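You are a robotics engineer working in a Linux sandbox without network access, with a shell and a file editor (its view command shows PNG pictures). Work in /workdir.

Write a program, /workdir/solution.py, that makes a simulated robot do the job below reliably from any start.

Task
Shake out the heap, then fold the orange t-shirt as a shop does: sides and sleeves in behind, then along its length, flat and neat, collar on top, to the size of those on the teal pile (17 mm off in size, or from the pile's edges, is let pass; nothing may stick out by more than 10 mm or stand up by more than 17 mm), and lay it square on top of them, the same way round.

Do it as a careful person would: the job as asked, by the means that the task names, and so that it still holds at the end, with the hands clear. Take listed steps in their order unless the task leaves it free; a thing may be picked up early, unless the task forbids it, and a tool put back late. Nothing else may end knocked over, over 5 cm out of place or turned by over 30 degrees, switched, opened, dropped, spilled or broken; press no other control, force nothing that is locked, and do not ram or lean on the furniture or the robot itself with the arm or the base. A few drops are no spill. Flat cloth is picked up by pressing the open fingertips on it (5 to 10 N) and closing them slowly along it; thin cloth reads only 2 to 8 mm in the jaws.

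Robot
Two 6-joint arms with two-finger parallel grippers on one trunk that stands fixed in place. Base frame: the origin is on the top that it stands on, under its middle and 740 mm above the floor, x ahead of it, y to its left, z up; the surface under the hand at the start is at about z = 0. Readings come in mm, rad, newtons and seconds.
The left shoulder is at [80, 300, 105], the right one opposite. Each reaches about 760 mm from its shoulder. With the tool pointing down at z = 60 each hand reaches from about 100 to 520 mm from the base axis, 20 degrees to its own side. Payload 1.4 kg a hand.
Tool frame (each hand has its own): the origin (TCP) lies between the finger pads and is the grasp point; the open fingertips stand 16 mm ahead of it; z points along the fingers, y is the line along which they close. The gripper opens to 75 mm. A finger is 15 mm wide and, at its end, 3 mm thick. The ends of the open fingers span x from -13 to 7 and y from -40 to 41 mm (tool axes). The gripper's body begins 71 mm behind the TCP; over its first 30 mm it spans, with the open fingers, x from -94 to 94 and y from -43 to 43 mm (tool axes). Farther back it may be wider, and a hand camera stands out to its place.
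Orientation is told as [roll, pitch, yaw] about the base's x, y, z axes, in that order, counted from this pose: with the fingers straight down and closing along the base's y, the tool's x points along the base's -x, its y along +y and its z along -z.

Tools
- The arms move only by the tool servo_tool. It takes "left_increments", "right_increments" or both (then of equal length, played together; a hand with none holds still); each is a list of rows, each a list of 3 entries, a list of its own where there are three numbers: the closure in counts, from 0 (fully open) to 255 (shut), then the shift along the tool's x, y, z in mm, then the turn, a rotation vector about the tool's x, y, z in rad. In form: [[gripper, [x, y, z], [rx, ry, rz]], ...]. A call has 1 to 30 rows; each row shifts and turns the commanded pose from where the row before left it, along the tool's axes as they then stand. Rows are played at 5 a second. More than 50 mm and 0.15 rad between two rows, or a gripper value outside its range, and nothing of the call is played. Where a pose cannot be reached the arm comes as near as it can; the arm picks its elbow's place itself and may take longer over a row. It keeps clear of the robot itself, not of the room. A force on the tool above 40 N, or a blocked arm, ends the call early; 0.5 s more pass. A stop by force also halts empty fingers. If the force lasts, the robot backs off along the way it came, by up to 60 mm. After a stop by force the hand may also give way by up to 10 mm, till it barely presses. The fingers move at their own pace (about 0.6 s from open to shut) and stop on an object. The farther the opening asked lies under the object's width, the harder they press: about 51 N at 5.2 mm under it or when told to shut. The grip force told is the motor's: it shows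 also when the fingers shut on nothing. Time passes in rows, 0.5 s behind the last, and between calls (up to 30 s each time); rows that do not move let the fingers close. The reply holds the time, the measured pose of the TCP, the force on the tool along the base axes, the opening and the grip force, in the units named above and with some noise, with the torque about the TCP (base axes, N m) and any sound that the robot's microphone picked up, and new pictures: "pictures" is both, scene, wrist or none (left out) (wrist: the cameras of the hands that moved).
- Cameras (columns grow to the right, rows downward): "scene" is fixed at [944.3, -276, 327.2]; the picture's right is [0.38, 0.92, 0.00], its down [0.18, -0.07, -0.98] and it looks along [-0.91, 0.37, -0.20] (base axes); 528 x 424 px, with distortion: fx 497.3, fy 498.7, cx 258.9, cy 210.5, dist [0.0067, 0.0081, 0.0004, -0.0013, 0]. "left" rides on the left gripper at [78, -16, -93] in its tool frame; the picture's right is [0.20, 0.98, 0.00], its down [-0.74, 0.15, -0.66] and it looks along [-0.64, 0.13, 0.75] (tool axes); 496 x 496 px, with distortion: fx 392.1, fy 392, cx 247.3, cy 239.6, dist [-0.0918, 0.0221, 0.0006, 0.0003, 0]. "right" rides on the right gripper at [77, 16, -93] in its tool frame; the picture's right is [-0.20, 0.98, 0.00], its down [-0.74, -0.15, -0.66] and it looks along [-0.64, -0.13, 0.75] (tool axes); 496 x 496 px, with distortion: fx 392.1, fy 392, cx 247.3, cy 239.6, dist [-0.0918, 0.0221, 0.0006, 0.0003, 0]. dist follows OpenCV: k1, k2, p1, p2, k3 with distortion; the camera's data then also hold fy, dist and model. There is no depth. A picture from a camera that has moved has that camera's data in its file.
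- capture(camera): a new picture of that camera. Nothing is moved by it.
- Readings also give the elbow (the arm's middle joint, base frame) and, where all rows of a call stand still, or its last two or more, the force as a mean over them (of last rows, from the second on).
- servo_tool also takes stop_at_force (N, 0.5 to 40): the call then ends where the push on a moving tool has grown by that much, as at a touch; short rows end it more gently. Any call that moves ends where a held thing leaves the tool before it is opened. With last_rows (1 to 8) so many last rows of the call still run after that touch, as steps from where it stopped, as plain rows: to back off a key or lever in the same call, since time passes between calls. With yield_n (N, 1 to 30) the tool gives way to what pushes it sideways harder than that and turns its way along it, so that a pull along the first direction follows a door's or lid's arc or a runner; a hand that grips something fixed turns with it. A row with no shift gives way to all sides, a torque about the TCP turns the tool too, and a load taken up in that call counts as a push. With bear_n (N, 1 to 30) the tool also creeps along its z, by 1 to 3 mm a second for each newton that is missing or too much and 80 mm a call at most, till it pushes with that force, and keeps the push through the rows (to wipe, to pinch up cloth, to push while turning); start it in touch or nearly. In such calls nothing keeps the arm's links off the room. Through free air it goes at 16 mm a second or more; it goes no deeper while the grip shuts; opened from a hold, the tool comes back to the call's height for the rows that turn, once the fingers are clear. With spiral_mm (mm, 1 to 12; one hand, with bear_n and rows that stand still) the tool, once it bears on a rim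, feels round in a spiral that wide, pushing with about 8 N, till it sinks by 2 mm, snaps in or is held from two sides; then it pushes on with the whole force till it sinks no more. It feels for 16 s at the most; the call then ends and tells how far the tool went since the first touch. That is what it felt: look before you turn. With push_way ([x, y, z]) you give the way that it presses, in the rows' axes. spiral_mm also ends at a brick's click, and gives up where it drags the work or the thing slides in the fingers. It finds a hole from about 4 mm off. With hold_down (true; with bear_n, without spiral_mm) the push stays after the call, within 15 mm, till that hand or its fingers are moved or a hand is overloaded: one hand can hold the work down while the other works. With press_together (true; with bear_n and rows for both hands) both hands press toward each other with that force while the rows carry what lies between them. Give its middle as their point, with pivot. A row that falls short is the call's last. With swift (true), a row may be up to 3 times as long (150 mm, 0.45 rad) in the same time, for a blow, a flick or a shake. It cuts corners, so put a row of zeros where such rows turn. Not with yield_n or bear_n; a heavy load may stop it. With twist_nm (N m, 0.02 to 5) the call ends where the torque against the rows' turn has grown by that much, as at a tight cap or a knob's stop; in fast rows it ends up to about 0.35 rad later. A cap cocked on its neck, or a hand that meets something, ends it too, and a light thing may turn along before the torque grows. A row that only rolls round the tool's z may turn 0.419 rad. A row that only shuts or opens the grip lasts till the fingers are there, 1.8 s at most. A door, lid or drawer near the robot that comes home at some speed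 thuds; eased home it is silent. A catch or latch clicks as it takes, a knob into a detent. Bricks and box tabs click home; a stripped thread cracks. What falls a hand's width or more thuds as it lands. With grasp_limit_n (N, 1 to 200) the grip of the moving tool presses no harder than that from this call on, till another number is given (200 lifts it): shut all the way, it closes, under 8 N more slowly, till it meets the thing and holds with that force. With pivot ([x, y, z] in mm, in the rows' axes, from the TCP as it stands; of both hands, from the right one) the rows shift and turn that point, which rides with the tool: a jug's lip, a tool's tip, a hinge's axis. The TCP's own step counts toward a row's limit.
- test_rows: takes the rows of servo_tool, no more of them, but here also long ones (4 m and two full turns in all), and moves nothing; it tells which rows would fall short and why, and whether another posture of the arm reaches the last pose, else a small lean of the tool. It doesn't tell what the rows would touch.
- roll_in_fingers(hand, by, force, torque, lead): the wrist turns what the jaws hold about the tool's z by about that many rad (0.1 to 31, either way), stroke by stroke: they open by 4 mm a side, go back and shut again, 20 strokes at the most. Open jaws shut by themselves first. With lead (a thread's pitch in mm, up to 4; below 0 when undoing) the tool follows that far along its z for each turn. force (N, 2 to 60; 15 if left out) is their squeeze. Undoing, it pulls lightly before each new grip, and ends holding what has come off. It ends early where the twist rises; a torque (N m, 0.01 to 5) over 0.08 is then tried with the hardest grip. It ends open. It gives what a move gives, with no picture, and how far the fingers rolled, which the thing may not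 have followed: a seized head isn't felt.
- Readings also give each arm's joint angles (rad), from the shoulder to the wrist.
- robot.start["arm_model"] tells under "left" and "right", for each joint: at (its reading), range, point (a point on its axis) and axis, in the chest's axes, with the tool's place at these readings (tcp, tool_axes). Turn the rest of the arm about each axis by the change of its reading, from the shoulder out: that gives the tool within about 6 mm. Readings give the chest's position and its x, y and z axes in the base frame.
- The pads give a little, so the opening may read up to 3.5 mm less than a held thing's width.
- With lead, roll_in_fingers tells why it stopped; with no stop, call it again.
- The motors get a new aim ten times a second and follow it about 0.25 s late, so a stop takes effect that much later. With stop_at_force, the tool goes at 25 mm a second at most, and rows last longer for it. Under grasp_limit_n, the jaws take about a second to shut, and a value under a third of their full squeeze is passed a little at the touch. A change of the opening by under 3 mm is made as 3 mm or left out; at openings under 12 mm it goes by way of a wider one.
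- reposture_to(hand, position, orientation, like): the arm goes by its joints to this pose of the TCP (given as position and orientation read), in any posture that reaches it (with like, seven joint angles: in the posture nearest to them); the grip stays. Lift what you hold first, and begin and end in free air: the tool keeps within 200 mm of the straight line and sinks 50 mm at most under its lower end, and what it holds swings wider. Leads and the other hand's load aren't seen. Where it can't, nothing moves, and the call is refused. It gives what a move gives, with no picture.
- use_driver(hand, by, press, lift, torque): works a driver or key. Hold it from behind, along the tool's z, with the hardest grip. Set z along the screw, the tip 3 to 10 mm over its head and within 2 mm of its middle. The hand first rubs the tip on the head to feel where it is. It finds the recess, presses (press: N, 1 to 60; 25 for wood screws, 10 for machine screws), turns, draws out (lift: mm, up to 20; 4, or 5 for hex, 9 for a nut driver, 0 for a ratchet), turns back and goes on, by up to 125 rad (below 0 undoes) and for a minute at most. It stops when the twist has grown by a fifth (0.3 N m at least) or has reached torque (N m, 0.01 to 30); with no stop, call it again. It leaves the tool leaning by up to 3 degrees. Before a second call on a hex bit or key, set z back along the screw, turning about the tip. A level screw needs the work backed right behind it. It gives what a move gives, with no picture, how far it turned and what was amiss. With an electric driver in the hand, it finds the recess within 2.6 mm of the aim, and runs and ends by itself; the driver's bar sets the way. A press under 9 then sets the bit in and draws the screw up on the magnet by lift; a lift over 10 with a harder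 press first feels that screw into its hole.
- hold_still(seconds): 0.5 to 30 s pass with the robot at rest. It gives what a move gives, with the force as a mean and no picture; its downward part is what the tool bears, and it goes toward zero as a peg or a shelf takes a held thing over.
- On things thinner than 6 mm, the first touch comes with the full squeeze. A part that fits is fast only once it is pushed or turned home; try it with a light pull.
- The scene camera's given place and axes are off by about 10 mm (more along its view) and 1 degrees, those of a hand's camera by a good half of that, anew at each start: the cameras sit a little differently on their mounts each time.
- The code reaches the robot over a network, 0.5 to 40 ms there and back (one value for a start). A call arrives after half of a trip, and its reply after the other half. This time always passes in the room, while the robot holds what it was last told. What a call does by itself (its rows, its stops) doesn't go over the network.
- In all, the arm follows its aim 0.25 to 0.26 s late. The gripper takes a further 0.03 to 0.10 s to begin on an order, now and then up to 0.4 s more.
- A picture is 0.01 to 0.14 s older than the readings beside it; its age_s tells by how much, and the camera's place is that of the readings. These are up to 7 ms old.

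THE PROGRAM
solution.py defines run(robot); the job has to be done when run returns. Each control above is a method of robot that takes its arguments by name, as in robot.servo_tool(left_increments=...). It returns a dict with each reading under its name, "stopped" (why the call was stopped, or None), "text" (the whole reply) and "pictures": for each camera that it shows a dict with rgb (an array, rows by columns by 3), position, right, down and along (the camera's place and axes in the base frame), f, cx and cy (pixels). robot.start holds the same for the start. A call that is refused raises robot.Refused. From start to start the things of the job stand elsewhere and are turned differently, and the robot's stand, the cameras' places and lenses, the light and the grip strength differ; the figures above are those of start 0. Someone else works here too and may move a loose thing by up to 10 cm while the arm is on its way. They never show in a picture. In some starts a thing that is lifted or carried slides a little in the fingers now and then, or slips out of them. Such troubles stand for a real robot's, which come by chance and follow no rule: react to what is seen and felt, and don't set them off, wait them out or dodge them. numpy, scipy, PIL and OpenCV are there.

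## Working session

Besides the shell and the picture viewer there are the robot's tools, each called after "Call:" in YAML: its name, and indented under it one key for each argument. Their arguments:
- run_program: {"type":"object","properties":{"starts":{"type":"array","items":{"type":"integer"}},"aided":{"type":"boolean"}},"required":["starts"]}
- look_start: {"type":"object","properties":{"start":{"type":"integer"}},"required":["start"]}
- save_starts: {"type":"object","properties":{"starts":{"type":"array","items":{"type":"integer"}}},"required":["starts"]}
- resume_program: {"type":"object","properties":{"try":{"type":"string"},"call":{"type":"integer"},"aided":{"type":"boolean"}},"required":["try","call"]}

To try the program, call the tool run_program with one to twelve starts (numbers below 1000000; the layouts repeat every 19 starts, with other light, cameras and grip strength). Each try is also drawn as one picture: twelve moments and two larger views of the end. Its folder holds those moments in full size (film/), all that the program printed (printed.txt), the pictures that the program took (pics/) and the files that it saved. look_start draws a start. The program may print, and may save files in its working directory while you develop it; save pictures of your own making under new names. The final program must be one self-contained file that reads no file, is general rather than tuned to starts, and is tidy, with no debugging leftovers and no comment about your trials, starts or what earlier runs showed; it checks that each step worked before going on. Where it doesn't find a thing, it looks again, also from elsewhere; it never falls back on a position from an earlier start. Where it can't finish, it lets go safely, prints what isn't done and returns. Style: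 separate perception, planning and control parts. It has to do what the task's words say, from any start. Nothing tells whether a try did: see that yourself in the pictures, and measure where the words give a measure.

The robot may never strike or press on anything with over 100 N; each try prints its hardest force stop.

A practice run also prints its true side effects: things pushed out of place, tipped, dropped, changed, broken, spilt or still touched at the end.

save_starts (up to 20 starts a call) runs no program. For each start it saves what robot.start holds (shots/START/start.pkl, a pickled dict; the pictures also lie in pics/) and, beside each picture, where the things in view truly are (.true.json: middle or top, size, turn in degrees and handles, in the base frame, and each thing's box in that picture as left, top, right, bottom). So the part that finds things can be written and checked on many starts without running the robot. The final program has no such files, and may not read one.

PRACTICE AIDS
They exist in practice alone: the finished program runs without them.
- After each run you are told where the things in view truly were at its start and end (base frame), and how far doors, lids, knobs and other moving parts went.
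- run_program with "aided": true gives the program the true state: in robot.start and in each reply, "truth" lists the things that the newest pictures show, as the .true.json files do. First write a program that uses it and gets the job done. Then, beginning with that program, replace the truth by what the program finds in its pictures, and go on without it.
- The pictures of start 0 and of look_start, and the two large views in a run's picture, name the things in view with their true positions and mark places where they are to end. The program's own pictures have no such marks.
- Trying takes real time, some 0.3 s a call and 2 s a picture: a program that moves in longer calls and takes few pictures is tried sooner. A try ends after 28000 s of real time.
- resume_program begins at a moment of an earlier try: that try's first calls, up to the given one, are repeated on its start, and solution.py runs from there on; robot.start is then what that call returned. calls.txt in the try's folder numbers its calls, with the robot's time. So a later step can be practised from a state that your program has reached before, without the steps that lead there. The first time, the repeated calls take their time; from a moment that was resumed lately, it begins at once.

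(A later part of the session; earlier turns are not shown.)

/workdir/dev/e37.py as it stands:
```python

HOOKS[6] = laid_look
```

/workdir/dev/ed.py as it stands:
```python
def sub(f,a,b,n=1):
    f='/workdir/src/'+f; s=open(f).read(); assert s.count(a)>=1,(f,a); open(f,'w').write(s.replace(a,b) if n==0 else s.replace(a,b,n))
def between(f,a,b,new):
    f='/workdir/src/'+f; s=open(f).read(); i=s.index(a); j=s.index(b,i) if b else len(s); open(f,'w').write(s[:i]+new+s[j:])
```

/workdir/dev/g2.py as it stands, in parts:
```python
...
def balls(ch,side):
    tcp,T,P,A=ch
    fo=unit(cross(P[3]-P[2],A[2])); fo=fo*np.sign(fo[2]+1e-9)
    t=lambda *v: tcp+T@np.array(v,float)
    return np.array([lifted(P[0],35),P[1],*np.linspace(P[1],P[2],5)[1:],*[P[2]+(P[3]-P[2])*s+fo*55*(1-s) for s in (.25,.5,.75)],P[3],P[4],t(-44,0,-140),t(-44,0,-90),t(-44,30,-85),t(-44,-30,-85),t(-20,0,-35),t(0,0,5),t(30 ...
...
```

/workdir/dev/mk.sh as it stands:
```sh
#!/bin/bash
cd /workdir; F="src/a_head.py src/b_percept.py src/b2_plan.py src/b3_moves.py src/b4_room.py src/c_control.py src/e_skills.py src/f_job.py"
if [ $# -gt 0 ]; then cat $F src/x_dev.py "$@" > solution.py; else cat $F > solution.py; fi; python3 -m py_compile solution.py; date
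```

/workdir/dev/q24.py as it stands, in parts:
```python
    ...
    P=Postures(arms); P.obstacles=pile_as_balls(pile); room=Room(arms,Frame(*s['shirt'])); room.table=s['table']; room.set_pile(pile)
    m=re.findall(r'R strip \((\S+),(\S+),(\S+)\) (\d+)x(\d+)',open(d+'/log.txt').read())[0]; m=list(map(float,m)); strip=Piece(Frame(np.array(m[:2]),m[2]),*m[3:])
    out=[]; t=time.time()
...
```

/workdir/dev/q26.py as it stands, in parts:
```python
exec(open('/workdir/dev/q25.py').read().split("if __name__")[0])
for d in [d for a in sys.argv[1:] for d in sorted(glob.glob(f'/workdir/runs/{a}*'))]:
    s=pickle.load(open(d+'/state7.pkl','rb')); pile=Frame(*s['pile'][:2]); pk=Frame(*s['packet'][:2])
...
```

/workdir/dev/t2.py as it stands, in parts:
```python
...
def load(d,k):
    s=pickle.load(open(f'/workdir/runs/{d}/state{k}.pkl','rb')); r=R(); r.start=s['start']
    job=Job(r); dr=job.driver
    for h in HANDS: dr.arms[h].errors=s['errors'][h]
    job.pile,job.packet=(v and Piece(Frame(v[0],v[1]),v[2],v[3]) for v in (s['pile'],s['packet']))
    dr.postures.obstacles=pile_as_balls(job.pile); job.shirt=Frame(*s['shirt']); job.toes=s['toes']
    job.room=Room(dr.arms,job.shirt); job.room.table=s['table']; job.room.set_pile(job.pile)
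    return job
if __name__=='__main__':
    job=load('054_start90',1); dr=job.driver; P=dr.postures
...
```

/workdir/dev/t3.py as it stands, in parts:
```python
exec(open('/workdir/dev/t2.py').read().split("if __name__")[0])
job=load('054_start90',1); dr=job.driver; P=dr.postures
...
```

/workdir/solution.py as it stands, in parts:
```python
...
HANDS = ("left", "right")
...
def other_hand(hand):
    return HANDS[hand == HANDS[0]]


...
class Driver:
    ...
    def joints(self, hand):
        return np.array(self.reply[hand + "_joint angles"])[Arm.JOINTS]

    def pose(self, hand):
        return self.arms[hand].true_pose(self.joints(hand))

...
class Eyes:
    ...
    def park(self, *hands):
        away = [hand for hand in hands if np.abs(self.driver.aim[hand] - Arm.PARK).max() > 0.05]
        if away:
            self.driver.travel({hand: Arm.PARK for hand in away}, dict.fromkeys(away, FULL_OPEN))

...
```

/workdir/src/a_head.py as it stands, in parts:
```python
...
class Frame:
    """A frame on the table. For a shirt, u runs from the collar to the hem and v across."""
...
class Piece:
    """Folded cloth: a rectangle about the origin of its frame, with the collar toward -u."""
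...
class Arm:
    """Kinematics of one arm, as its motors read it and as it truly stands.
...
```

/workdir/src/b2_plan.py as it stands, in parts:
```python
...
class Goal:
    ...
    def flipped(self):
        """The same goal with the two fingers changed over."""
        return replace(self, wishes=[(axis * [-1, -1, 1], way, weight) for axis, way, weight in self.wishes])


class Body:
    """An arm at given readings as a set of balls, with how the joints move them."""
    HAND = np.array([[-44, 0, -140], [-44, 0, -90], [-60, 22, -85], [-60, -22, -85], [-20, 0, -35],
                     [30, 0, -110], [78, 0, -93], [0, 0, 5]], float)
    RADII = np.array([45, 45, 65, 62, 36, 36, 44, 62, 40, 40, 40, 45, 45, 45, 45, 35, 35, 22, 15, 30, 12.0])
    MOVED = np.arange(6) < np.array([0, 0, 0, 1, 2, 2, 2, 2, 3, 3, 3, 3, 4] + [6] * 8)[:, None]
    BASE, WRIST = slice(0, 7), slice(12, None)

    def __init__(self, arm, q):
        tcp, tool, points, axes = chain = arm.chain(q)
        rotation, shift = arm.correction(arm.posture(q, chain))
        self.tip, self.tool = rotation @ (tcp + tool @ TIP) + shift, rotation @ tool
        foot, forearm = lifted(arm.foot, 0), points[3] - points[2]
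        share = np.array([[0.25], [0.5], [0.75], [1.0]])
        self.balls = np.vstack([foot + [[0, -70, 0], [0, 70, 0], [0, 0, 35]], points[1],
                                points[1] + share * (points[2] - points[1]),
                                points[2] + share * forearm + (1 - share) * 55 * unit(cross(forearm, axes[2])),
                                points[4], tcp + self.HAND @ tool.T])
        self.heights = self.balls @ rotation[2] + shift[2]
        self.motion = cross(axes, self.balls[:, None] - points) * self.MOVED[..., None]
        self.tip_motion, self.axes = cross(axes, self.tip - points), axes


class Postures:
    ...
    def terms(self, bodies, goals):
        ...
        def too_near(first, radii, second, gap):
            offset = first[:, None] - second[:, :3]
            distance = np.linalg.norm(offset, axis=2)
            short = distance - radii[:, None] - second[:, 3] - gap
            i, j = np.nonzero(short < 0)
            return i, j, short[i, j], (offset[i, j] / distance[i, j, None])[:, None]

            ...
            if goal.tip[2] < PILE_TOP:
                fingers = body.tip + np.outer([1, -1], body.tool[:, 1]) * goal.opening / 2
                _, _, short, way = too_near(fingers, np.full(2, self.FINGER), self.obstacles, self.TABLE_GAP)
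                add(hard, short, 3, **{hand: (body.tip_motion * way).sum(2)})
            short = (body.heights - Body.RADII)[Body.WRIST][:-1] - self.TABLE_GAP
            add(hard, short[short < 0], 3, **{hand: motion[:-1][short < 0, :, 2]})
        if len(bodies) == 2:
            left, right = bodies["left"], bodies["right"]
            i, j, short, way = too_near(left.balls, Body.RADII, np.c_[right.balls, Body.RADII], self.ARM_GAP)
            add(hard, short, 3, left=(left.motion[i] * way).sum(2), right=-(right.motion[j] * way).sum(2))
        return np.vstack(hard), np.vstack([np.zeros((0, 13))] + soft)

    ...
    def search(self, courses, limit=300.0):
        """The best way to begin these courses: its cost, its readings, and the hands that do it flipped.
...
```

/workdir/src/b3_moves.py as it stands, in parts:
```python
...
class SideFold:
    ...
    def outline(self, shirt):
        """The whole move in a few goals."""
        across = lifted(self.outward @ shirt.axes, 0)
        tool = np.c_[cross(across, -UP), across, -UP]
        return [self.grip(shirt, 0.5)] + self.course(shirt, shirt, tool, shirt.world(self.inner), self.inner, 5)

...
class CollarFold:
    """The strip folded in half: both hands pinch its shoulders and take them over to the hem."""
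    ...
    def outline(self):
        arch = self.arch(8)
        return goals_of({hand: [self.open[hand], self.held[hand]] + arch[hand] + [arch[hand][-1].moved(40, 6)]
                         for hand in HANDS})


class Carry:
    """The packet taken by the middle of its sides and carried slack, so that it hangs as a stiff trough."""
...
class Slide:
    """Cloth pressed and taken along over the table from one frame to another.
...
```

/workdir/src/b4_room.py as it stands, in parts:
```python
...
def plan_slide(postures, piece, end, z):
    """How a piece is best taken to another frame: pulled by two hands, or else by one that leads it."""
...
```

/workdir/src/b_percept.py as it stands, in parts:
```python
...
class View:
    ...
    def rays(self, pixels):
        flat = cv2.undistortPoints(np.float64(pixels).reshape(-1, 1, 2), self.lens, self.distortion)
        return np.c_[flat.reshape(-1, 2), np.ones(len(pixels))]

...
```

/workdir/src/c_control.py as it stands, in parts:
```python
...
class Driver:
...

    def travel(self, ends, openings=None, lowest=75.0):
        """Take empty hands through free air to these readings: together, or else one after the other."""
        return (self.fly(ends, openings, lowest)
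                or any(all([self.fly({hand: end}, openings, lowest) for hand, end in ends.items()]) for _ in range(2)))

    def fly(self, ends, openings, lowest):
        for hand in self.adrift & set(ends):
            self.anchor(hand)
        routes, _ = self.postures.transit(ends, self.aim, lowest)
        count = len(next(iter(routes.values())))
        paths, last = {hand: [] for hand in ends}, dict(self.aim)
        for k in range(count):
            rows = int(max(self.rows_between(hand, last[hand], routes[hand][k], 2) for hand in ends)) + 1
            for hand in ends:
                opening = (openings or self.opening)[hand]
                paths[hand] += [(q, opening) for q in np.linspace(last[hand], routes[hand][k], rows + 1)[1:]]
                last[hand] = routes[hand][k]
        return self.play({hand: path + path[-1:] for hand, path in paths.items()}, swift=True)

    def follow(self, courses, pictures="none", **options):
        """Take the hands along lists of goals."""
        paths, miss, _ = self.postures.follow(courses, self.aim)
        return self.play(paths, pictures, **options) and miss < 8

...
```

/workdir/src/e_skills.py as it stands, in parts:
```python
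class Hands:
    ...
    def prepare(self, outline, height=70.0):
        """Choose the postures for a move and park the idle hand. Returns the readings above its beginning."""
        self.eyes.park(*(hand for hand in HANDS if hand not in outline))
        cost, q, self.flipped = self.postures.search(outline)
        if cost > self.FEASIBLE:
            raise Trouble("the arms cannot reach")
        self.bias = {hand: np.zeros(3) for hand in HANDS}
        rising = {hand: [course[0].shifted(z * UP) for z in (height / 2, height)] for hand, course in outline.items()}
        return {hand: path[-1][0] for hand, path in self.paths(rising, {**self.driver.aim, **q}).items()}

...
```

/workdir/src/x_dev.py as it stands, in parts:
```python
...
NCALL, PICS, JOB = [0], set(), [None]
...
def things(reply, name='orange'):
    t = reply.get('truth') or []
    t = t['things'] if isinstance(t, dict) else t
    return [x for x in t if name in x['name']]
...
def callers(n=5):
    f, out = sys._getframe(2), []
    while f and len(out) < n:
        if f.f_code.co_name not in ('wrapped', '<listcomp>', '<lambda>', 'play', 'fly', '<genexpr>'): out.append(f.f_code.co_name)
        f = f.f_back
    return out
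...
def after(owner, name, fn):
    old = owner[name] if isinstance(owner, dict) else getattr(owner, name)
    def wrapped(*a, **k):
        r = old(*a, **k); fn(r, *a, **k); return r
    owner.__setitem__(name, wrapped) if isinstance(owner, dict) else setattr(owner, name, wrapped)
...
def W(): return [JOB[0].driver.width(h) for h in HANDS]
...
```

View /workdir/runs/054_start90/film/09_109s.png

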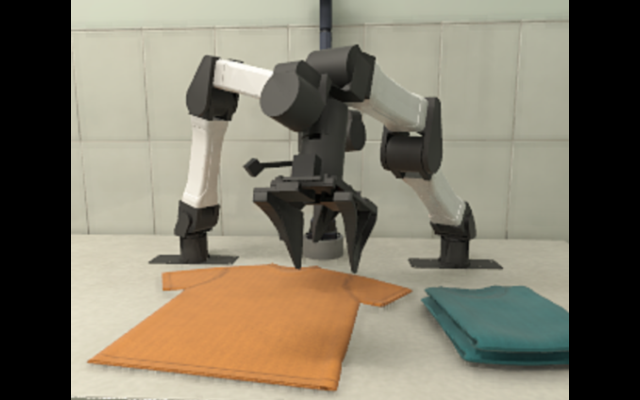

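```bash
cd /workdir && cat > dev/t4.py <<'EOF'
exec(open('/workdir/dev/t2.py').read().split("if __name__")[0])
import re
from multiprocessing import Pool
def gaps(job,outline):
    dr=job.driver; P=dr.postures
    cost,q,fl=P.search(outline)
    if q is None: return 'none'
    paths,_,_=P.follow({h:[g.flipped() if h in fl else g for g in c] for h,c in outline.items()},q)
    best={}
    for (a,_),(b,_) in zip(paths['left'],paths['right']):
        L,Rr=Body(dr.arms['left'],a),Body(dr.arms['right'],b)
        D=np.linalg.norm(L.balls[:,None]-Rr.balls,axis=2)-Body.RADII[:,None]-Body.RADII
        for name,m in (('link',np.minimum.outer(np.arange(21),np.arange(21))<=10),('rest',np.minimum.outer(np.arange(21),np.arange(21))>10)):
            E=np.where(m,D,1e9); i=np.unravel_index(E.argmin(),E.shape)
            if name not in best or E.min()<best[name][0]: best[name]=(round(E.min()),int(i[0]),int(i[1]))
    return round(cost),best['link'],best['rest']
def one(d):
    L=open(f'/workdir/runs/{d}/log.txt').read().replace('np.float64(','').replace(')}','}')
    out=[d]
    try: job=load(d,6)
    except Exception: return d
    m=re.findall(r'R strip \((\S+),(\S+),(\S+)\) (\d+)x(\d+)',L)[-1]; m=[float(x) for x in m]
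    out+=['collar',gaps(job,CollarFold(Piece(Frame(np.array(m[:2]),m[2]),m[3],m[4])).outline())]
    out+=['carry',gaps(job,Carry(job.driver.arms,job.packet,job.pile,job.toes,6.).outline())]
    for m in re.findall(r"R slide \d+ \((\S+),(\S+),(\S+)\) -> \((\S+),(\S+),(\S+)\) \{'left': \(\[(\S+), (\S+)\], (\S+)\), 'right': \(\[(\S+), (\S+)\]",L):
        m=[float(x) for x in m]
        out+=['\n      slide',m[6:],gaps(job,Slide(Frame(np.array(m[:2]),m[2]),Frame(np.array(m[3:5]),m[5]),{'left':(np.array(m[6:8]),m[8]),'right':(np.array(m[9:11]),m[8])},3.).outline())]
    return ' '.join(map(str,out))
if __name__=='__main__':
    ds=[d.split('/')[-1] for a in sys.argv[1:] for d in sorted(glob.glob(f'/workdir/runs/{a}*'))]
    with Pool(4) as p:
        for r in p.map(one,ds): print(r)
EOF
nproc; OMP_NUM_THREADS=1 python3 dev/t4.py 052 054 053_start90
```

```text
2
052_start59 collar (19, (226, 20, 1), (127, 15, 16)) carry (27, (69, 3, 19), (65, 20, 20))
052_start60 collar (71, (38, 15, 3), (117, 20, 20)) carry (37, (195, 12, 7), (59, 20, 20)) 
      slide [177.0, 126.0, 0.0, -142.0, -126.0] (11, (249, 12, 7), (260, 16, 19))
052_start62 collar (14, (249, 20, 1), (135, 20, 20)) carry (33, (166, 3, 19), (60, 20, 20))
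052_start63 collar (28, (222, 20, 1), (113, 15, 16)) carry (31, (149, 7, 12), (69, 20, 20)) 
      slide [177.0, 126.0, 1.6, -142.0, 126.0] (2, (45, 6, 12), (74, 19, 19))
052_start64 collar (20, (229, 0, 20), (114, 15, 16)) carry (44, (102, 3, 19), (54, 20, 20))
052_start67 collar (26, (212, 20, 1), (98, 15, 16)) carry (32, (38, 3, 19), (71, 20, 20)) 
      slide [177.0, 126.0, 1.6, -142.0, 126.0] (2, (68, 0, 20), (113, 19, 19))
052_start68 collar (19, (230, 20, 1), (125, 15, 16)) carry (26, (176, 5, 16), (67, 20, 20)) 
      slide [177.0, 126.0, 1.6, -142.0, 126.0] (4, (38, 6, 12), (85, 19, 19))
052_start69 collar (13, (225, 0, 20), (100, 20, 20)) carry (32, (100, 6, 16), (66, 20, 20))
052_start70 collar (20, (233, 15, 1), (115, 15, 16)) carry (24, (63, 3, 19), (76, 20, 20)) 
      slide [177.0, 126.0, 1.6, -142.0, 126.0] (5, (38, 6, 12), (93, 19, 19))
052_start73 collar (64, (37, 15, 3), (127, 15, 19)) carry (42, (172, 12, 10), (76, 20, 20)) 
      slide [177.0, 126.0, 0.0, -142.0, 126.0] (9, (250, 12, 10), (209, 16, 15)) 
      slide [175.0, 0.0, 0.0, -140.0, 0.0] (31, (247, 10, 19), (200, 16, 12))
052_start74 collar (16, (251, 0, 20), (133, 15, 16)) carry (29, (68, 6, 16), (69, 20, 20))
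052_start75 collar (70, (37, 15, 3), (120, 17, 19)) carry (38, (199, 15, 7), (55, 20, 20))
054_start76 collar (35, (226, 0, 20), (118, 15, 16)) carry (32, (71, 3, 15), (80, 20, 20)) 
      slide [-142.0, 126.0, 0.0, 177.0, -126.0] (0, (198, 12, 7), (224, 12, 15))
054_start77 collar (37, (213, 20, 1), (120, 15, 16)) carry (24, (113, 3, 19), (63, 20, 20)) 
      slide [177.0, 126.0, 0.0, -142.0, 126.0] (7, (38, 6, 12), (190, 15, 16))
054_start79 collar (70, (38, 15, 3), (118, 20, 20)) carry (30, (196, 12, 7), (61, 20, 20)) 
      slide [177.0, 126.0, 0.0, -142.0, -126.0] (10, (248, 12, 7), (262, 16, 19))
054_start80 collar (21, (236, 20, 1), (131, 15, 16)) carry (67, (35, 3, 15), (58, 20, 20))
054_start84 collar (19, (225, 0, 20), (118, 15, 16)) carry (35, (74, 5, 19), (62, 20, 20))
054_start85 collar (17, (232, 0, 20), (128, 15, 16)) carry (28, (111, 3, 15), (58, 20, 20))
054_start86 collar (26, (213, 20, 1), (102, 15, 16)) carry (33, (38, 3, 19), (69, 20, 20)) 
      slide [177.0, 126.0, 1.6, -142.0, 126.0] (2, (69, 0, 20), (111, 19, 19))
054_start88 collar (15, (228, 0, 20), (106, 20, 20)) carry (46, (99, 6, 16), (70, 20, 20)) 
      slide [177.0, 126.0, 0.0, -142.0, 126.0] (14, (38, 6, 12), (219, 16, 16))
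054_start90
054_start91 collar (64, (209, 20, 1), (104, 15, 16)) carry (28, (162, 5, 16), (68, 20, 20))
054_start92 collar (65, (37, 15, 3), (130, 15, 19)) carry (47, (171, 12, 10), (72, 20, 20)) 
      slide [177.0, 126.0, 0.0, -142.0, 126.0] (10, (247, 12, 10), (205, 16, 15))
054_start94 collar (67, (37, 15, 3), (122, 17, 19)) carry (38, (200, 15, 7), (54, 20, 20))
053_start90
```

```bash
cd /workdir && grep -B6 -A5 "R FAIL" runs/052_start67/log.txt | cut -c1-300; grep -B8 -A5 "R FAIL" runs/052_start62/log.txt | cut -c1-300;  grep -B8 -A5 "R FAIL" runs/054_start79/log.txt | cut -c1-300
```

```text
R   nip 142 True [3.7, 2.5]
  [144] move<fold_in_half<run        t=277.3 real=893 l aim[499.1  99.6  26. ] off[-0.7 -1.6  2.2] z[ 14 -90 -41] F[-1.5 -0.6  0.3] e=1.56 w=3.7 
  [144] move<fold_in_half<run        t=277.3 real=893 r aim[524.5 -61.7  26. ] off[0.5 2.6 4.4] z[-15  90 -40] F[-3.5 -0.3  0.4] e=0.75 w=2.3 
  [145] move<slip_out<fold_in_half   t=280.1 real=914 l aim[491.8 143.7 113.9] off[ 0.9 -1.2 -8.9] z[ 16 -90 -41] F[ 1.8  0.7 -0.4] e=1.44 w=25.5 
  [145] move<slip_out<fold_in_half   t=280.1 real=914 r aim[ 531.8 -105.8  113.9] off[ 31.4   3.8 -32.2] z[ -1  92 -40] F[-6.6  2.4 -3.1] e=0.60 w=26.0 
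  [146] travel<park<look_at          t=282.5 real=917 r aim[ 312.9 -409.   193. ] off[0. 0. 0.] z[ 23  -7 -97] F[ 2.2 -0.3  2. ] e=1.56 w=74.8 FAIL stopped in row 7 (right hand): the arm was blocked; the commanded pose is now the measured one []
R FAIL 146 travel<park<look_at stopped in row 7 (right hand): the arm was blocked; the commanded pose is now the measured one []
R anchor 147 right set() [-2.1  1.4  2.2] : [-0.456, -0.093, 0.0, 1.538, 1.351, 1.559, -0.01]|right_elbow: [56.2, -298.0, 368.1]|chest position: [0.0, 0.1, 105.0]|chest axes: [[1.0, 0.0, 0.0], [0.0, 1.0, 0.0], [0.0, 0.0, 1.0]]|stops so far: 1
  [148] travel<park<look_at          t=284.1 real=919 r aim[ 285.1 -395.   192. ] off[ 4.6 -2.1  4.7] z[ 18  -5 -98] F[0.8 0.1 1.2] e=1.58 w=74.8 
  [149] travel<look_from<look_at     t=286.3 real=921 l aim[394.9  35.1 278.1] off[  5.4  -2.7 -14. ] z[ 15 -48 -86] F[ 0.  -0.3 -0.3] e=1.05 w=74.5 
  [150] look_from<look_at<look_over  t=287.0 real=923 l aim[394.9  35.1 278.1] off[  5.4  -2.7 -14. ] z[ 15 -48 -86] F[ 0.1 -0.5 -0.2] e=1.05 w=74.5 
   match (445,10,3.24) 0.9 0.8
R   packet own [[-72, -59, 6], [-56, 76, 7], [-28, -63, 24], [24, 27, 7]] corners [[112, 80], [-98, 84], [-96, -84], [103, -83]] neck [-104.   -0.] top 38.0 open 0.27
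R   plan ['lay_on_pile', 'run'] 34 ['right']
  [172] travel<begin<lay_on_pile     t=379.9 real=1281 l aim[460.2  79.9  96.5] off[-0.6  0.9  1.4] z[-17 -93 -33] F[-1.6 -0.3  0.2] e=0.90 w=53.8 
  [172] travel<begin<lay_on_pile     t=379.9 real=1281 r aim[335.3 -60.4  96.6] off[ 0.2  0.5 -3.2] z[ 67  67 -32] F[ 1.6  0.  -0.8] e=2.86 w=53.8 
  [173] move<descend<scoop           t=381.2 real=1289 l aim[460.2  79.9  36.6] off[0.4 1.  4. ] z[-21 -92 -32] F[-0.4 -0.3  0.2] e=0.85 w=53.8 
  [173] move<descend<scoop           t=381.2 real=1289 r aim[335.3 -60.4  36.6] off[-0.3 -0.2 -0.2] z[ 67  67 -31] F[-0.5  1.5  0.9] e=2.94 w=53.8 
  [174] move<scoop<lay_on_pile       t=384.3 real=1316 l aim[443.5  34.   27.6] off[0. 0. 0.] z[-31 -89 -34] F[-0.1 -0.1  0.1] e=0.76 w=53.8 FAIL stopped in row 12 (left hand): the force on the tool passed its limit at 40 N (the readings are from after the stop); the commanded pose is now the measur
  [174] move<scoop<lay_on_pile       t=384.3 real=1316 r aim[369.9 -25.3  31.5] off[0. 0. 0.] z[ 67  67 -31] F[1.  0.6 0.2] e=2.75 w=53.8 FAIL stopped in row 12 (left hand): the force on the tool passed its limit at 40 N (the readings are from after the stop); the commanded pose is now the measured 
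R FAIL 174 move<scoop<lay_on_pile stopped in row 12 (left hand): the force on the tool passed its limit at 40 N (the readings are from after the stop); the commanded pose is now the measured one []
R   scoop 174 False [53.8, 53.8] {'left': np.float64(0.4), 'right': np.float64(1.1102230246251565e-16)}
  [175] move<slip_out<lay_on_pile    t=387.1 real=1379 l aim[464.2  89.5 111.3] off[-2.1 -0.3 -7.3] z[-16 -93 -33] F[-1.9 -0.6 -0.7] e=0.87 w=25.7 
  [175] move<slip_out<lay_on_pile    t=387.1 real=1379 r aim[325.7 -70.1 111.3] off[-2.  -1.6 -6.5] z[ 67  66 -33] F[ 0.2  0.7 -2. ] e=2.88 w=25.4 
R anchor 176 right {'left'} [-0.3  0.2 -0.5] , 2.88, -0.581, 1.59, -1.553]|right_elbow: [13.0, -351.2, 352.8]|chest position: [-0.1, 0.1, 105.0]|chest axes: [[1.0, 0.0, 0.0], [0.0, 1.0, 0.0], [0.0, 0.0, 1.0]]|stops so far: 1, the hardest at 40 N
  [177] travel<park<look_at          t=391.9 real=1397 r aim[ 279.5 -417.3  203.2] off[-1.  -1.  -1.8] z[ 30 -17 -94] F[-0.8  0.1 -1.6] e=1.61 w=74.9 
  [173] move<glide<lay_on_pile       t=520.0 real=1610 r aim[276.6  30.7 140. ] off[-1.8 -3.2 -1.1] z[-22  71 -67] F[-0.8 -1.5  0.1] e=1.50 w=7.3 
  [174] move<glide<lay_on_pile       t=521.7 real=1629 l aim[219.9  89.3 102. ] off[ 1.1 -0.4  1.3] z[ 67 -31 -67] F[ 0.4 -0.4  0. ] e=2.46 w=7.3 
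  [174] move<glide<lay_on_pile       t=521.7 real=1629 r aim[276.6  30.7 102. ] off[-0.8 -1.   2. ] z[-22  71 -67] F[-0.9 -0.8  0.3] e=1.60 w=7.3 
  [175] move<glide<lay_on_pile       t=523.7 real=1652 l aim[205.5 104.2  59.1] off[ 0.7 -3.2  1.9] z[ 81 -46 -36] F[ 1.6 -0.6  0.8] e=2.90 w=7.3 
  [175] move<glide<lay_on_pile       t=523.7 real=1652 r aim[290.7  16.7  58.5] off[-6.1  4.   3.8] z[-38  86 -34] F[-2.   1.5  0.1] e=1.70 w=7.3 
  [176] move<slip_out<lay_on_pile    t=526.6 real=1669 l aim[166.5 127.1 147.2] off[ 3.6  2.  -6.7] z[ 81 -44 -39] F[ 1.1  0.1 -0.5] e=2.51 w=26.1 
  [176] move<slip_out<lay_on_pile    t=526.6 real=1669 r aim[309.4 -24.5 146.7] off[-1.   1.  -8.7] z[-37  86 -35] F[ 0.1  0.3 -0.8] e=1.39 w=25.4 
  [177] travel<park<look_at          t=528.0 real=1670 l aim[170. 129. 141.] off[0. 0. 0.] z[ 81 -44 -39] F[-0.2  0.3 -0.2] e=2.50 w=74.9 FAIL None ["left hand out of reach, approached as far as the arm can: row 1 (row 1: the arm would meet the robot's body; short by 26.0 mm and 0.244 rad)"]
R FAIL 177 travel<park<look_at None ["left hand out of reach, approached as far as the arm can: row 1 (row 1: the arm would meet the robot's body; short by 26.0 mm and 0.244 rad)"]
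R anchor 178 left {'left'} [0. 0. 0.] 284]|right_elbow: [220.0, -241.0, 322.2]|left joints allow a turn about the tool's z of: [1.745, 0.0]|chest position: [0.0, -0.3, 105.0]|chest axes: [[1.0, 0.0, 0.0], [0.0, 1.0, 0.0], [0.0, 0.0, 1.0]]
  [179] travel<park<look_at          t=531.0 real=1672 l aim[279.1 404.6 195.2] off[-1.8  0.7 -1.3] z[ 22  13 -97] F[-0.3 -0.1 -1.1] e=1.61 w=74.9 
  [180] travel<look_from<look_at     t=533.6 real=1673 r aim[280.6 -36.4 278.1] off[2.1 2.2 0.3] z[ -4  70 -71] F[ 2.4 -0.5  0.8] e=1.50 w=74.9 
  [181] look_from<look_at<look_round t=534.3 real=1675 r aim[280.6 -36.4 278.1] off[2.1 2.2 0.3] z[ -4  70 -71] F[1.  0.2 0.4] e=1.50 w=74.9 
  [182] travel<look_from<look_at     t=535.5 real=1676 r aim[169.4 -23.9 282.4] off[-0.7  0.6  1.5] z[ 16  66 -73] F[0.2 0.1 0.5] e=1.80 w=74.9 
```

```bash
cd /workdir && python3 - <<'EOF'
exec(open('dev/ed.py').read())
f='b2_plan.py'
sub(f,"    BASE, WRIST = slice(0, 7), slice(12, None)\n","    BASE, WRIST = slice(0, 7), slice(12, None)\n    WIDE = RADII + 40 * np.isin(np.arange(len(RADII)), (7, 8, 9))      # the other arm gives the elbow more room\n")
sub(f,"too_near(left.balls, Body.RADII, np.c_[right.balls, Body.RADII], self.ARM_GAP)","too_near(left.balls, Body.WIDE, np.c_[right.balls, Body.WIDE], self.ARM_GAP)")
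f='c_control.py'
between(f,'    def travel(self, ends','    def fly(','''    def travel(self, ends, openings=None, lowest=75.0):
        """Take empty hands through free air to these readings: together, or else singly and by way of their parking places."""
        def singly(places):
            return all([self.fly({hand: places[hand]}, openings, lowest) for hand in ends])

        parked = dict.fromkeys(ends, Arm.PARK)
        return (self.fly(ends, openings, lowest)
                or any((singly(parked) or singly(parked)) and singly(ends) for _ in range(2)))

''')
EOF
dev/mk.sh; python3 dev/t2.py | head -16; cat > dev/t5.py <<'EOF'
exec(open('/workdir/dev/t4.py').read().split("def one(d)")[0])
def one(d):
    L=open(f'/workdir/runs/{d}/log.txt').read().replace('np.float64(','').replace(')}','}')
    out=[d]; job=load(d,1)
    for m in re.findall(r"R slide \d+ \((\S+),(\S+),(\S+)\) -> \((\S+),(\S+),(\S+)\) \{'left': \(\[(\S+), (\S+)\], (\S+)\), 'right': \(\[(\S+), (\S+)\]",L):
        m=[float(x) for x in m]
        sl=plan_slide(job.postures,Piece(Frame(np.array(m[:2]),m[2]),434,332 if m[7] else 172),Frame(np.array(m[3:5]),m[5]),3.)
        out+=['\n      slide',m[6:],'->',sl and {h:(p.round().tolist(),round(l,1)) for h,(p,l) in sl.presses.items()}, sl and len(sl.presses)==2 and gaps(job,sl.outline())]
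    return ' '.join(map(str,out))
if __name__=='__main__':
    ds=[d.split('/')[-1] for a in sys.argv[1:] for d in sorted(glob.glob(f'/workdir/runs/{a}*'))]
    with Pool(2) as p:
        for r in p.map(one,ds): print(r)
EOF
OMP_NUM_THREADS=1 python3 dev/t5.py 052 054 | grep -B1 slide | grep -v '^--'
```

```text
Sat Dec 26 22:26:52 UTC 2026
{'left': array([0.61, 0.76, 0.93, 0.94, 1.73, 0.48]), 'right': array([ 1.53,  0.4 ,  1.63,  1.11,  2.01, -1.41])}
(np.float64(1.2923522550135356), array([ 1.58,  0.46,  0.67,  1.44,  1.93, -1.9 ]), 160, -340)
3.3494584681111
[ 1.46  0.46  0.7   1.41  1.9  -1.66] [-0.25 -0.1   1.61  1.37  1.61 -0.14] [ 228. -143.  291.] [ 305. -381.  187.] 78
[ 1.36  0.49  0.73  1.36  1.88 -1.43] [-0.05 -0.05  1.61  1.34  1.66 -0.28] [ 268. -134.  268.] [ 328. -346.  176.] 87
[ 1.26  0.51  0.75  1.31  1.86 -1.19] [ 0.13  0.01  1.61  1.31  1.7  -0.42] [ 305. -118.  249.] [ 346. -307.  165.] 78
[ 1.11  0.54  0.73  1.28  1.74 -0.93] [ 0.3   0.06  1.6   1.26  1.75 -0.55] [350. -97. 233.] [ 367. -267.  160.] 38
[ 1.01  0.52  0.76  1.26  1.75 -0.61] [ 0.33  0.13  1.59  1.23  1.61 -0.79] [375. -64. 229.] [ 380. -238.  135.] 38
[ 0.93  0.51  0.83  1.27  1.75 -0.36] [ 0.36  0.18  1.56  1.19  1.51 -0.92] [384. -31. 207.] [ 392. -205.  123.] 38
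[ 0.76  0.44  0.94  1.24  1.74 -0.03] [ 0.86 -0.    1.76  1.25  1.81 -0.79] [415.  24. 202.] [ 298. -147.  140.] 39
[0.71 0.55 0.93 1.14 1.74 0.14] [ 1.08  0.13  1.72  1.2   1.88 -1.  ] [449.  14. 161.] [287. -79. 122.] 47
[0.62 0.61 0.96 1.04 1.71 0.31] [ 1.34  0.29  1.78  1.18  1.97 -1.22] [488.  25. 133.] [241. -38.  75.] 78
[0.61 0.76 0.93 0.94 1.73 0.48] [ 1.53  0.4   1.63  1.11  2.01 -1.41] [515.   7.  73.] [199.  51.  73.] 65
0.8907032981059141
[-0.32 -0.04  1.52  1.34  1.59  0.06] [-0.2  -0.08  1.6   1.36  1.63 -0.18] [331. 388. 190.] [ 312. -373.  183.] 370
[-0.19  0.08  1.43  1.28  1.61  0.12] [ 0.04 -0.01  1.61  1.33  1.68 -0.35] [379. 362. 183.] [ 338. -327.  169.] 370
052_start60 
      slide [177.0, 126.0, 0.0, -142.0, -126.0] -> {'left': ([177.0, 126.0], 0.0), 'right': ([-142.0, -126.0], 0.0)} (11, (248, 12, 7), (260, 16, 19))
052_start63 
      slide [177.0, 126.0, 1.6, -142.0, 126.0] -> {'left': ([177.0, 126.0], 1.6), 'right': ([-142.0, 126.0], 1.6)} (3, (50, 5, 12), (86, 19, 19))
052_start67 
      slide [177.0, 126.0, 1.6, -142.0, 126.0] -> {'left': ([177.0, 126.0], 1.6), 'right': ([-142.0, 126.0], 1.6)} (2, (68, 0, 20), (112, 19, 19))
052_start68 
      slide [177.0, 126.0, 1.6, -142.0, 126.0] -> {'left': ([177.0, 126.0], 1.6), 'right': ([-142.0, 126.0], 1.6)} (8, (52, 5, 12), (95, 19, 19))
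052_start70 
      slide [177.0, 126.0, 1.6, -142.0, 126.0] -> {'left': ([177.0, 126.0], 1.6), 'right': ([-142.0, 126.0], 1.6)} (8, (55, 5, 12), (107, 19, 19))
052_start73 
      slide [177.0, 126.0, 0.0, -142.0, 126.0] -> {'left': ([177.0, 126.0], 0.0), 'right': ([-142.0, 126.0], 0.0)} (9, (250, 12, 10), (209, 16, 15)) 
      slide [175.0, 0.0, 0.0, -140.0, 0.0] -> {'left': ([177.0, 0.0], 0.0), 'right': ([-142.0, 0.0], 0.0)} (33, (249, 10, 19), (203, 16, 12))
054_start76 
      slide [-142.0, 126.0, 0.0, 177.0, -126.0] -> {'left': ([177.0, 126.0], 0.0), 'right': ([-142.0, -126.0], 0.0)} (0, (169, 7, 12), (253, 19, 16))
054_start77 
      slide [177.0, 126.0, 0.0, -142.0, 126.0] -> {'left': ([177.0, 126.0], 1.6), 'right': ([-142.0, 126.0], 1.6)} (7, (38, 5, 12), (80, 19, 19))
054_start79 
      slide [177.0, 126.0, 0.0, -142.0, -126.0] -> {'left': ([177.0, 126.0], 0.0), 'right': ([-142.0, -126.0], 0.0)} (10, (248, 12, 7), (261, 16, 19))
054_start86 
      slide [177.0, 126.0, 1.6, -142.0, 126.0] -> {'left': ([177.0, 126.0], 1.6), 'right': ([-142.0, 126.0], 1.6)} (2, (69, 0, 20), (110, 19, 19))
054_start88 
      slide [177.0, 126.0, 0.0, -142.0, 126.0] -> {'left': ([-142.0, 126.0], 0.0), 'right': ([177.0, 126.0], 0.0)} (14, (93, 12, 7), (180, 12, 11))
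054_start90 
      slide [177.0, 126.0, 1.6, -142.0, 126.0] -> {'left': ([177.0, 126.0], 1.6), 'right': ([-142.0, 126.0], 1.6)} (8, (64, 6, 12), (76, 19, 19)) 
      slide [177.0, 126.0, 1.6, -142.0, 126.0] -> {'left': ([177.0, 126.0], 1.6), 'right': ([-142.0, 126.0], 1.6)} (10, (46, 5, 12), (106, 19, 19))
054_start92 
      slide [177.0, 126.0, 0.0, -142.0, 126.0] -> {'left': ([177.0, 126.0], 0.0), 'right': ([-142.0, 126.0], 0.0)} (10, (247, 12, 10), (205, 16, 15))
```

```bash
cd /workdir && python3 - <<'EOF'
exec(open('dev/ed.py').read())
f='e_skills.py'
sub(f,'''        """Choose the postures for a move and park the idle hand. Returns the readings above its beginning."""
        self.eyes.park(*(hand for hand in HANDS if hand not in outline))''','''        """Choose the postures for a move, and park a hand that may be in the other's way. Returns the readings above its beginning."""
        self.eyes.park(*(other_hand(hand) for hand in outline))''')
sub(f,'''"""Choose the postures for a move, and park a hand that may be in the other's way. Returns the readings above its beginning."""''','''"""Clear the way for a move and choose its postures. Returns the readings above its beginning."""''')
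EOF
cat > dev/e38.py <<'EOF'
exec(open('/workdir/dev/e37.py').read())
PICS |= {'lay_on_pile', 'scoop'}
TRACE = []
def _trace(ok, d, paths, *a, **k):
    who = callers(6)
    if who[0] == 'move' and 'lay_on_pile' in who and 'slide' not in who:
        j = JOB[0]
        TRACE.append(dict(call=NCALL[0], who=who, truth=things(d.reply), poses={h: d.pose(h) for h in HANDS}, q={h: d.joints(h) for h in HANDS}, w=W(),
                          packet=(j.packet.frame.origin, j.packet.frame.angle), pile=(j.pile.frame.origin, j.pile.frame.angle), pics=d.reply.get('pictures')))
        pickle.dump(TRACE, open('trace.pkl', 'wb'))
after(Driver, 'play', _trace)
def _pk(r, job):
    if job.toes:
        rep = job.driver.robot.capture(camera='scene')
        TRACE.append(dict(call=NCALL[0], who=['packet'], truth=things(rep), pics=rep.get('pictures'), packet=(job.packet.frame.origin, job.packet.frame.angle), pile=(job.pile.frame.origin, job.pile.frame.angle)))
after(Job, 'find_packet', _pk)
EOF
grep -n "capture" -r dev/*.py src/*.py | head -5; dev/mk.sh dev/e38.py; python3 -c "
import solution" 2>&1 | tail -3; rm -f log.txt; python3 - <<'EOF'
import json,glob
f=sorted(glob.glob('/workdir/shots/0/pics/*scene*.true.json'))[0]; print(open(f).read()[:1800])
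EOF
```

```text
dev/e11.py:9:    x = max(things(d.robot.capture(camera='scene'), 'teal') or things(d.robot.start, 'teal'), key=lambda x: x['centre'][2])
dev/e11.py:36:    say(things(d.robot.capture(camera='scene'), ''))
dev/e15.py:30:    V = [eyes.look_at('right', f.world([150, 0]), 1)]; eyes.park('right'); f, L, W = measure(V, f, 12); draw(V, f, 'packet', 15); say('RESULT packet', L, W, 'top', things(d.robot.capture(camera='scene'))[0]['top_z'])
dev/e16.py:23:        draw(V, shirt, name); y = things(d.robot.capture(camera='scene'))[0]
dev/e17.py:14:        draw(V, shirt, name); y = things(d.robot.capture(camera='scene'))[0]
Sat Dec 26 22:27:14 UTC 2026
{"time_s": 0.0, "things": [{"name": "orange t-shirt", "centre": [287.0, 12.0, 2.0], "corners": [[547.0, 129.0, 2.0], [225.0, 282.0, 3.0], [124.0, -212.0, 3.0], [481.0, -197.0, 2.0]], "top_z": 8.0, "own_corners": [[547.0, 129.0, 2.0], [481.0, -197.0, 2.0], [124.0, -212.0, 3.0], [225.0, 282.0, 3.0]], "lies_open": 1.0, "neck": [88.0, 53.0, 2.0], "box": [103, 289, 462, 429]}, {"name": "folded teal t-shirt", "centre": [335.0, 462.0, 31.0], "size": [189.0, 229.0, 21.0], "yaw": 76.0, "tilt": 0, "foot_top_z": [21.0, 42.0], "box": [445, 275, 529, 325]}, {"name": "folded teal t-shirt", "centre": [326.0, 462.0, 10.0], "size": [189.0, 229.0, 21.0], "yaw": 74.0, "tilt": 0, "foot_top_z": [-2.0, 22.0], "box": [441, 286, 529, 335]}]}
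```

Call:
run_program:
  starts: [76,77,79,80,84,85,86,88,90,91,92,63]
  aided: true

```text
start 76: the program ran to its end; ended at 416 s after 173 calls; force stops 0; side effects: none; picture: runs/055_start76/film.png
truly, at the start (base frame, mm): orange t-shirt middle [287.0, 12.0, 2.0], its own corners (two of the hem, then the upper outer ends) [[547.0, 129.0, 2.0], [481.0, -197.0, 2.0], [124.0, -212.0, 3.0], [225.0, 282.0, 3.0]], the middle of its top edge [88.0, 53.0, 2.0], 100% lying open; folded teal t-shirt middle [335.0, 462.0, 31.0], turned 76.0 degrees; folded teal t-shirt middle [326.0, 462.0, 10.0], turned 74.0 degrees
truly, at the end (base frame, mm): orange t-shirt middle [346.0, 461.0, 55.0], its own corners (two of the hem, then the upper outer ends) [[264.0, 418.0, 48.0], [281.0, 541.0, 48.0], [292.0, 417.0, 61.0], [343.0, 470.0, 46.0]], the middle of its top edge [237.0, 483.0, 43.0], 26% lying open; folded teal t-shirt middle [335.0, 462.0, 31.0], turned 76.0 degrees; folded teal t-shirt middle [326.0, 462.0, 10.0], turned 74.0 degrees
The shirt lies on the pile, 224 by 192 mm; its edges are at most 7 mm off the pile's.

start 77: the program ran to its end; ended at 469 s after 206 calls; force stops 0; side effects: none; picture: runs/055_start77/film.png
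truly, at the start (base frame, mm): orange t-shirt middle [302.0, -85.0, 2.0], its own corners (two of the hem, then the upper outer ends) [[525.0, 92.0, 2.0], [541.0, -241.0, 2.0], [199.0, -343.0, 3.0], [175.0, 161.0, 3.0]], the middle of its top edge [99.0, -95.0, 2.0], 100% lying open; folded teal t-shirt middle [360.0, 358.0, 31.0], turned 72.0 degrees; folded teal t-shirt middle [350.0, 356.0, 10.0], turned 69.0 degrees
truly, at the end (base frame, mm): orange t-shirt middle [369.0, 357.0, 54.0], its own corners (two of the hem, then the upper outer ends) [[278.0, 327.0, 47.0], [307.0, 446.0, 47.0], [314.0, 314.0, 60.0], [383.0, 378.0, 47.0]], the middle of its top edge [262.0, 384.0, 43.0], 27% lying open
The shirt lies on the pile, 222 by 194 mm; its edges are at most 6 mm off the pile's.

start 79: the program ran to its end; ended at 677 s after 248 calls; force stops 0; side effects: none; picture: runs/055_start79/film.png
truly, at the start (base frame, mm): orange t-shirt middle [399.0, -358.0, 2.0], its own corners (two of the hem, then the upper outer ends) [[443.0, -76.0, 2.0], [680.0, -310.0, 2.0], [498.0, -617.0, 3.0], [138.0, -262.0, 3.0]], the middle of its top edge [256.0, -502.0, 2.0], 100% lying open; folded teal t-shirt middle [250.0, 57.0, 31.0], turned 132.0 degrees; folded teal t-shirt middle [243.0, 50.0, 10.0], turned 130.0 degrees
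truly, at the end (base frame, mm): orange t-shirt middle [260.0, 62.0, 55.0], its own corners (two of the hem, then the upper outer ends) [[241.0, -28.0, 48.0], [164.0, 74.0, 48.0], [255.0, -10.0, 62.0], [268.0, 87.0, 46.0]], the middle of its top edge [175.0, -16.0, 43.0], 26% lying open; folded teal t-shirt middle [250.0, 57.0, 31.0], turned 133.0 degrees; folded teal t-shirt middle [243.0, 50.0, 10.0], turned 130.0 degrees
The shirt lies on the pile, 228 by 186 mm; its edges are at most 1 mm off the pile's.

start 80: the program ran to its end; ended at 451 s after 161 calls; force stops 0; side effects: none; picture: runs/055_start80/film.png
truly, at the start (base frame, mm): orange t-shirt middle [291.0, -32.0, 2.0], its own corners (two of the hem, then the upper outer ends) [[520.0, 138.0, 2.0], [525.0, -195.0, 2.0], [180.0, -286.0, 3.0], [172.0, 218.0, 3.0]], the middle of its top edge [88.0, -35.0, 2.0], 100% lying open; folded teal t-shirt middle [257.0, 483.0, 31.0], turned 71.0 degrees; folded teal t-shirt middle [248.0, 481.0, 10.0], turned 69.0 degrees
truly, at the end (base frame, mm): orange t-shirt middle [270.0, 478.0, 55.0], its own corners (two of the hem, then the upper outer ends) [[175.0, 438.0, 48.0], [224.0, 565.0, 46.0], [222.0, 440.0, 59.0], [290.0, 492.0, 46.0]], the middle of its top edge [162.0, 508.0, 43.0], 25% lying open; folded teal t-shirt middle [257.0, 484.0, 31.0], turned 71.0 degrees; folded teal t-shirt middle [248.0, 481.0, 10.0], turned 69.0 degrees
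The shirt lies on the pile, 220 by 186 mm; its edges are at most 6 mm off the pile's.

start 84: the program ran to its end; ended at 416 s after 172 calls; force stops 0; side effects: none; picture: runs/055_start84/film.png
truly, at the start (base frame, mm): orange t-shirt middle [298.0, -3.0, 2.0], its own corners (two of the hem, then the upper outer ends) [[553.0, 124.0, 2.0], [500.0, -204.0, 2.0], [144.0, -234.0, 3.0], [225.0, 264.0, 3.0]], the middle of its top edge [98.0, 29.0, 2.0], 100% lying open; folded teal t-shirt middle [388.0, 449.0, 31.0], turned 66.0 degrees; folded teal t-shirt middle [379.0, 444.0, 10.0], turned 64.0 degrees
truly, at the end (base frame, mm): orange t-shirt middle [399.0, 443.0, 54.0], its own corners (two of the hem, then the upper outer ends) [[324.0, 411.0, 47.0], [352.0, 537.0, 47.0], [348.0, 424.0, 60.0], [392.0, 491.0, 48.0]], the middle of its top edge [294.0, 481.0, 44.0], 27% lying open; folded teal t-shirt middle [388.0, 449.0, 31.0], turned 66.0 degrees; folded teal t-shirt middle [379.0, 444.0, 10.0], turned 64.0 degrees
The shirt lies on the pile, 228 by 188 mm; its edges are at most 4 mm off the pile's.

start 85: the program ran to its end; ended at 435 s after 180 calls; force stops 0; side effects: none; picture: runs/055_start85/film.png
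truly, at the start (base frame, mm): orange t-shirt middle [277.0, 8.0, 2.0], its own corners (two of the hem, then the upper outer ends) [[520.0, 157.0, 2.0], [495.0, -175.0, 2.0], [143.0, -235.0, 3.0], [181.0, 269.0, 3.0]], the middle of its top edge [75.0, 24.0, 2.0], 100% lying open; folded teal t-shirt middle [272.0, 439.0, 31.0], turned 125.0 degrees; folded teal t-shirt middle [268.0, 434.0, 10.0], turned 123.0 degrees
truly, at the end (base frame, mm): orange t-shirt middle [286.0, 445.0, 56.0], its own corners (two of the hem, then the upper outer ends) [[262.0, 360.0, 48.0], [221.0, 458.0, 47.0], [287.0, 369.0, 63.0], [281.0, 469.0, 47.0]], the middle of its top edge [197.0, 376.0, 43.0], 25% lying open; folded teal t-shirt middle [272.0, 439.0, 31.0], turned 125.0 degrees; folded teal t-shirt middle [268.0, 434.0, 10.0], turned 123.0 degrees
The shirt lies on the pile, 226 by 183 mm; its edges are at most 4 mm off the pile's.

start 86: the program ran to its end; ended at 445 s after 187 calls; force stops 0; side effects: none; picture: runs/055_start86/film.png
truly, at the start (base frame, mm): orange t-shirt middle [295.0, -71.0, 2.0], its own corners (two of the hem, then the upper outer ends) [[497.0, 131.0, 2.0], [550.0, -198.0, 2.0], [222.0, -339.0, 3.0], [141.0, 159.0, 3.0]], the middle of its top edge [95.0, -104.0, 2.0], 100% lying open; folded teal t-shirt middle [302.0, 387.0, 31.0], turned 63.0 degrees; folded teal t-shirt middle [293.0, 383.0, 10.0], turned 61.0 degrees
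truly, at the end (base frame, mm): orange t-shirt middle [309.0, 388.0, 54.0], its own corners (two of the hem, then the upper outer ends) [[206.0, 371.0, 47.0], [261.0, 482.0, 47.0], [255.0, 346.0, 62.0], [334.0, 392.0, 50.0]], the middle of its top edge [208.0, 429.0, 43.0], 26% lying open; folded teal t-shirt middle [302.0, 387.0, 31.0], turned 63.0 degrees; folded teal t-shirt middle [293.0, 383.0, 10.0], turned 61.0 degrees
The shirt lies on the pile, 224 by 182 mm; its edges are at most 8 mm off the pile's.

start 88: the program ran to its end; ended at 520 s after 219 calls; force stops 0; side effects: none; picture: runs/055_start88/film.png
truly, at the start (base frame, mm): orange t-shirt middle [294.0, -8.0, 2.0], its own corners (two of the hem, then the upper outer ends) [[543.0, 131.0, 2.0], [505.0, -200.0, 2.0], [152.0, -246.0, 3.0], [208.0, 255.0, 3.0]], the middle of its top edge [92.0, 14.0, 2.0], 100% lying open; folded teal t-shirt middle [400.0, 511.0, 31.0], turned 73.0 degrees; folded teal t-shirt middle [390.0, 510.0, 10.0], turned 71.0 degrees
truly, at the end (base frame, mm): orange t-shirt middle [413.0, 512.0, 55.0], its own corners (two of the hem, then the upper outer ends) [[326.0, 473.0, 47.0], [363.0, 601.0, 47.0], [356.0, 473.0, 66.0], [448.0, 498.0, 48.0]], the middle of its top edge [305.0, 544.0, 43.0], 26% lying open; folded teal t-shirt middle [400.0, 511.0, 31.0], turned 73.0 degrees; folded teal t-shirt middle [390.0, 510.0, 10.0], turned 71.0 degrees
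The shirt lies on the pile, 219 by 192 mm; its edges are at most 8 mm off the pile's.

start 90: the program ran to its end; ended at 551 s after 228 calls; force stops 0; side effects: none; picture: runs/055_start90/film.png
truly, at the start (base frame, mm): orange t-shirt middle [334.0, -156.0, 2.0], its own corners (two of the hem, then the upper outer ends) [[558.0, 21.0, 2.0], [573.0, -312.0, 2.0], [231.0, -414.0, 3.0], [208.0, 91.0, 3.0]], the middle of its top edge [131.0, -165.0, 2.0], 100% lying open; folded teal t-shirt middle [386.0, 287.0, 31.0], turned 98.0 degrees; folded teal t-shirt middle [375.0, 277.0, 10.0], turned 95.0 degrees
truly, at the end (base frame, mm): orange t-shirt middle [399.0, 286.0, 55.0], its own corners (two of the hem, then the upper outer ends) [[346.0, 221.0, 44.0], [330.0, 333.0, 48.0], [348.0, 261.0, 59.0], [397.0, 300.0, 47.0]], the middle of its top edge [291.0, 281.0, 43.0], 26% lying open; folded teal t-shirt middle [386.0, 287.0, 31.0], turned 98.0 degrees; folded teal t-shirt middle [375.0, 277.0, 10.0], turned 95.0 degrees
The shirt lies on the pile, 222 by 189 mm; its edges are at most 4 mm off the pile's.

start 91: the program ran to its end; ended at 470 s after 192 calls; force stops 0; side effects: none; picture: runs/055_start91/film.png
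truly, at the start (base frame, mm): orange t-shirt middle [285.0, -42.0, 2.0], its own corners (two of the hem, then the upper outer ends) [[504.0, 140.0, 2.0], [528.0, -192.0, 2.0], [188.0, -302.0, 3.0], [152.0, 201.0, 3.0]], the middle of its top edge [83.0, -57.0, 2.0], 100% lying open; folded teal t-shirt middle [339.0, 419.0, 31.0], turned 122.0 degrees; folded teal t-shirt middle [334.0, 414.0, 10.0], turned 119.0 degrees
truly, at the end (base frame, mm): orange t-shirt middle [351.0, 425.0, 55.0], its own corners (two of the hem, then the upper outer ends) [[329.0, 336.0, 47.0], [260.0, 446.0, 47.0], [339.0, 364.0, 63.0], [346.0, 425.0, 46.0]], the middle of its top edge [258.0, 362.0, 43.0], 28% lying open; folded teal t-shirt middle [339.0, 419.0, 31.0], turned 122.0 degrees; folded teal t-shirt middle [334.0, 414.0, 10.0], turned 119.0 degrees
The shirt lies on the pile, 224 by 206 mm; its edges are at most 8 mm off the pile's.

start 92: the program ran to its end; ended at 625 s after 232 calls; force stops 0; side effects: none; picture: runs/055_start92/film.png
truly, at the start (base frame, mm): orange t-shirt middle [463.0, -340.0, 2.0], its own corners (two of the hem, then the upper outer ends) [[446.0, -55.0, 2.0], [727.0, -233.0, 2.0], [614.0, -572.0, 3.0], [188.0, -301.0, 3.0]], the middle of its top edge [354.0, -511.0, 2.0], 100% lying open; folded teal t-shirt middle [219.0, 76.0, 31.0], turned 150.0 degrees; folded teal t-shirt middle [221.0, 60.0, 10.0], turned 147.0 degrees
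truly, at the end (base frame, mm): orange t-shirt middle [224.0, 90.0, 55.0], its own corners (two of the hem, then the upper outer ends) [[240.0, -4.0, 48.0], [133.0, 41.0, 47.0], [240.0, 29.0, 66.0], [237.0, 110.0, 58.0]], the middle of its top edge [166.0, -1.0, 45.0], 26% lying open; folded teal t-shirt middle [219.0, 76.0, 31.0], turned 150.0 degrees; folded teal t-shirt middle [221.0, 60.0, 10.0], turned 147.0 degrees
The shirt lies on the pile, 220 by 192 mm; its edges are at most 6 mm off the pile's.

start 63: the program ran to its end; ended at 417 s after 180 calls; force stops 0; side effects: none; picture: runs/055_start63/film.png
truly, at the start (base frame, mm): orange t-shirt middle [297.0, -73.0, 2.0], its own corners (two of the hem, then the upper outer ends) [[528.0, 94.0, 2.0], [529.0, -239.0, 2.0], [183.0, -326.0, 3.0], [181.0, 179.0, 3.0]], the middle of its top edge [94.0, -74.0, 2.0], 100% lying open; folded teal t-shirt middle [396.0, 424.0, 31.0], turned 89.0 degrees; folded teal t-shirt middle [386.0, 422.0, 10.0], turned 87.0 degrees
truly, at the end (base frame, mm): orange t-shirt middle [411.0, 421.0, 56.0], its own corners (two of the hem, then the upper outer ends) [[336.0, 364.0, 48.0], [351.0, 491.0, 50.0], [369.0, 367.0, 63.0], [399.0, 453.0, 51.0]], the middle of its top edge [323.0, 419.0, 44.0], 25% lying open; folded teal t-shirt middle [396.0, 424.0, 31.0], turned 89.0 degrees; folded teal t-shirt middle [386.0, 422.0, 10.0], turned 87.0 degrees
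The shirt lies on the pile, 207 by 189 mm; its edges are at most 14 mm off the pile's.
```

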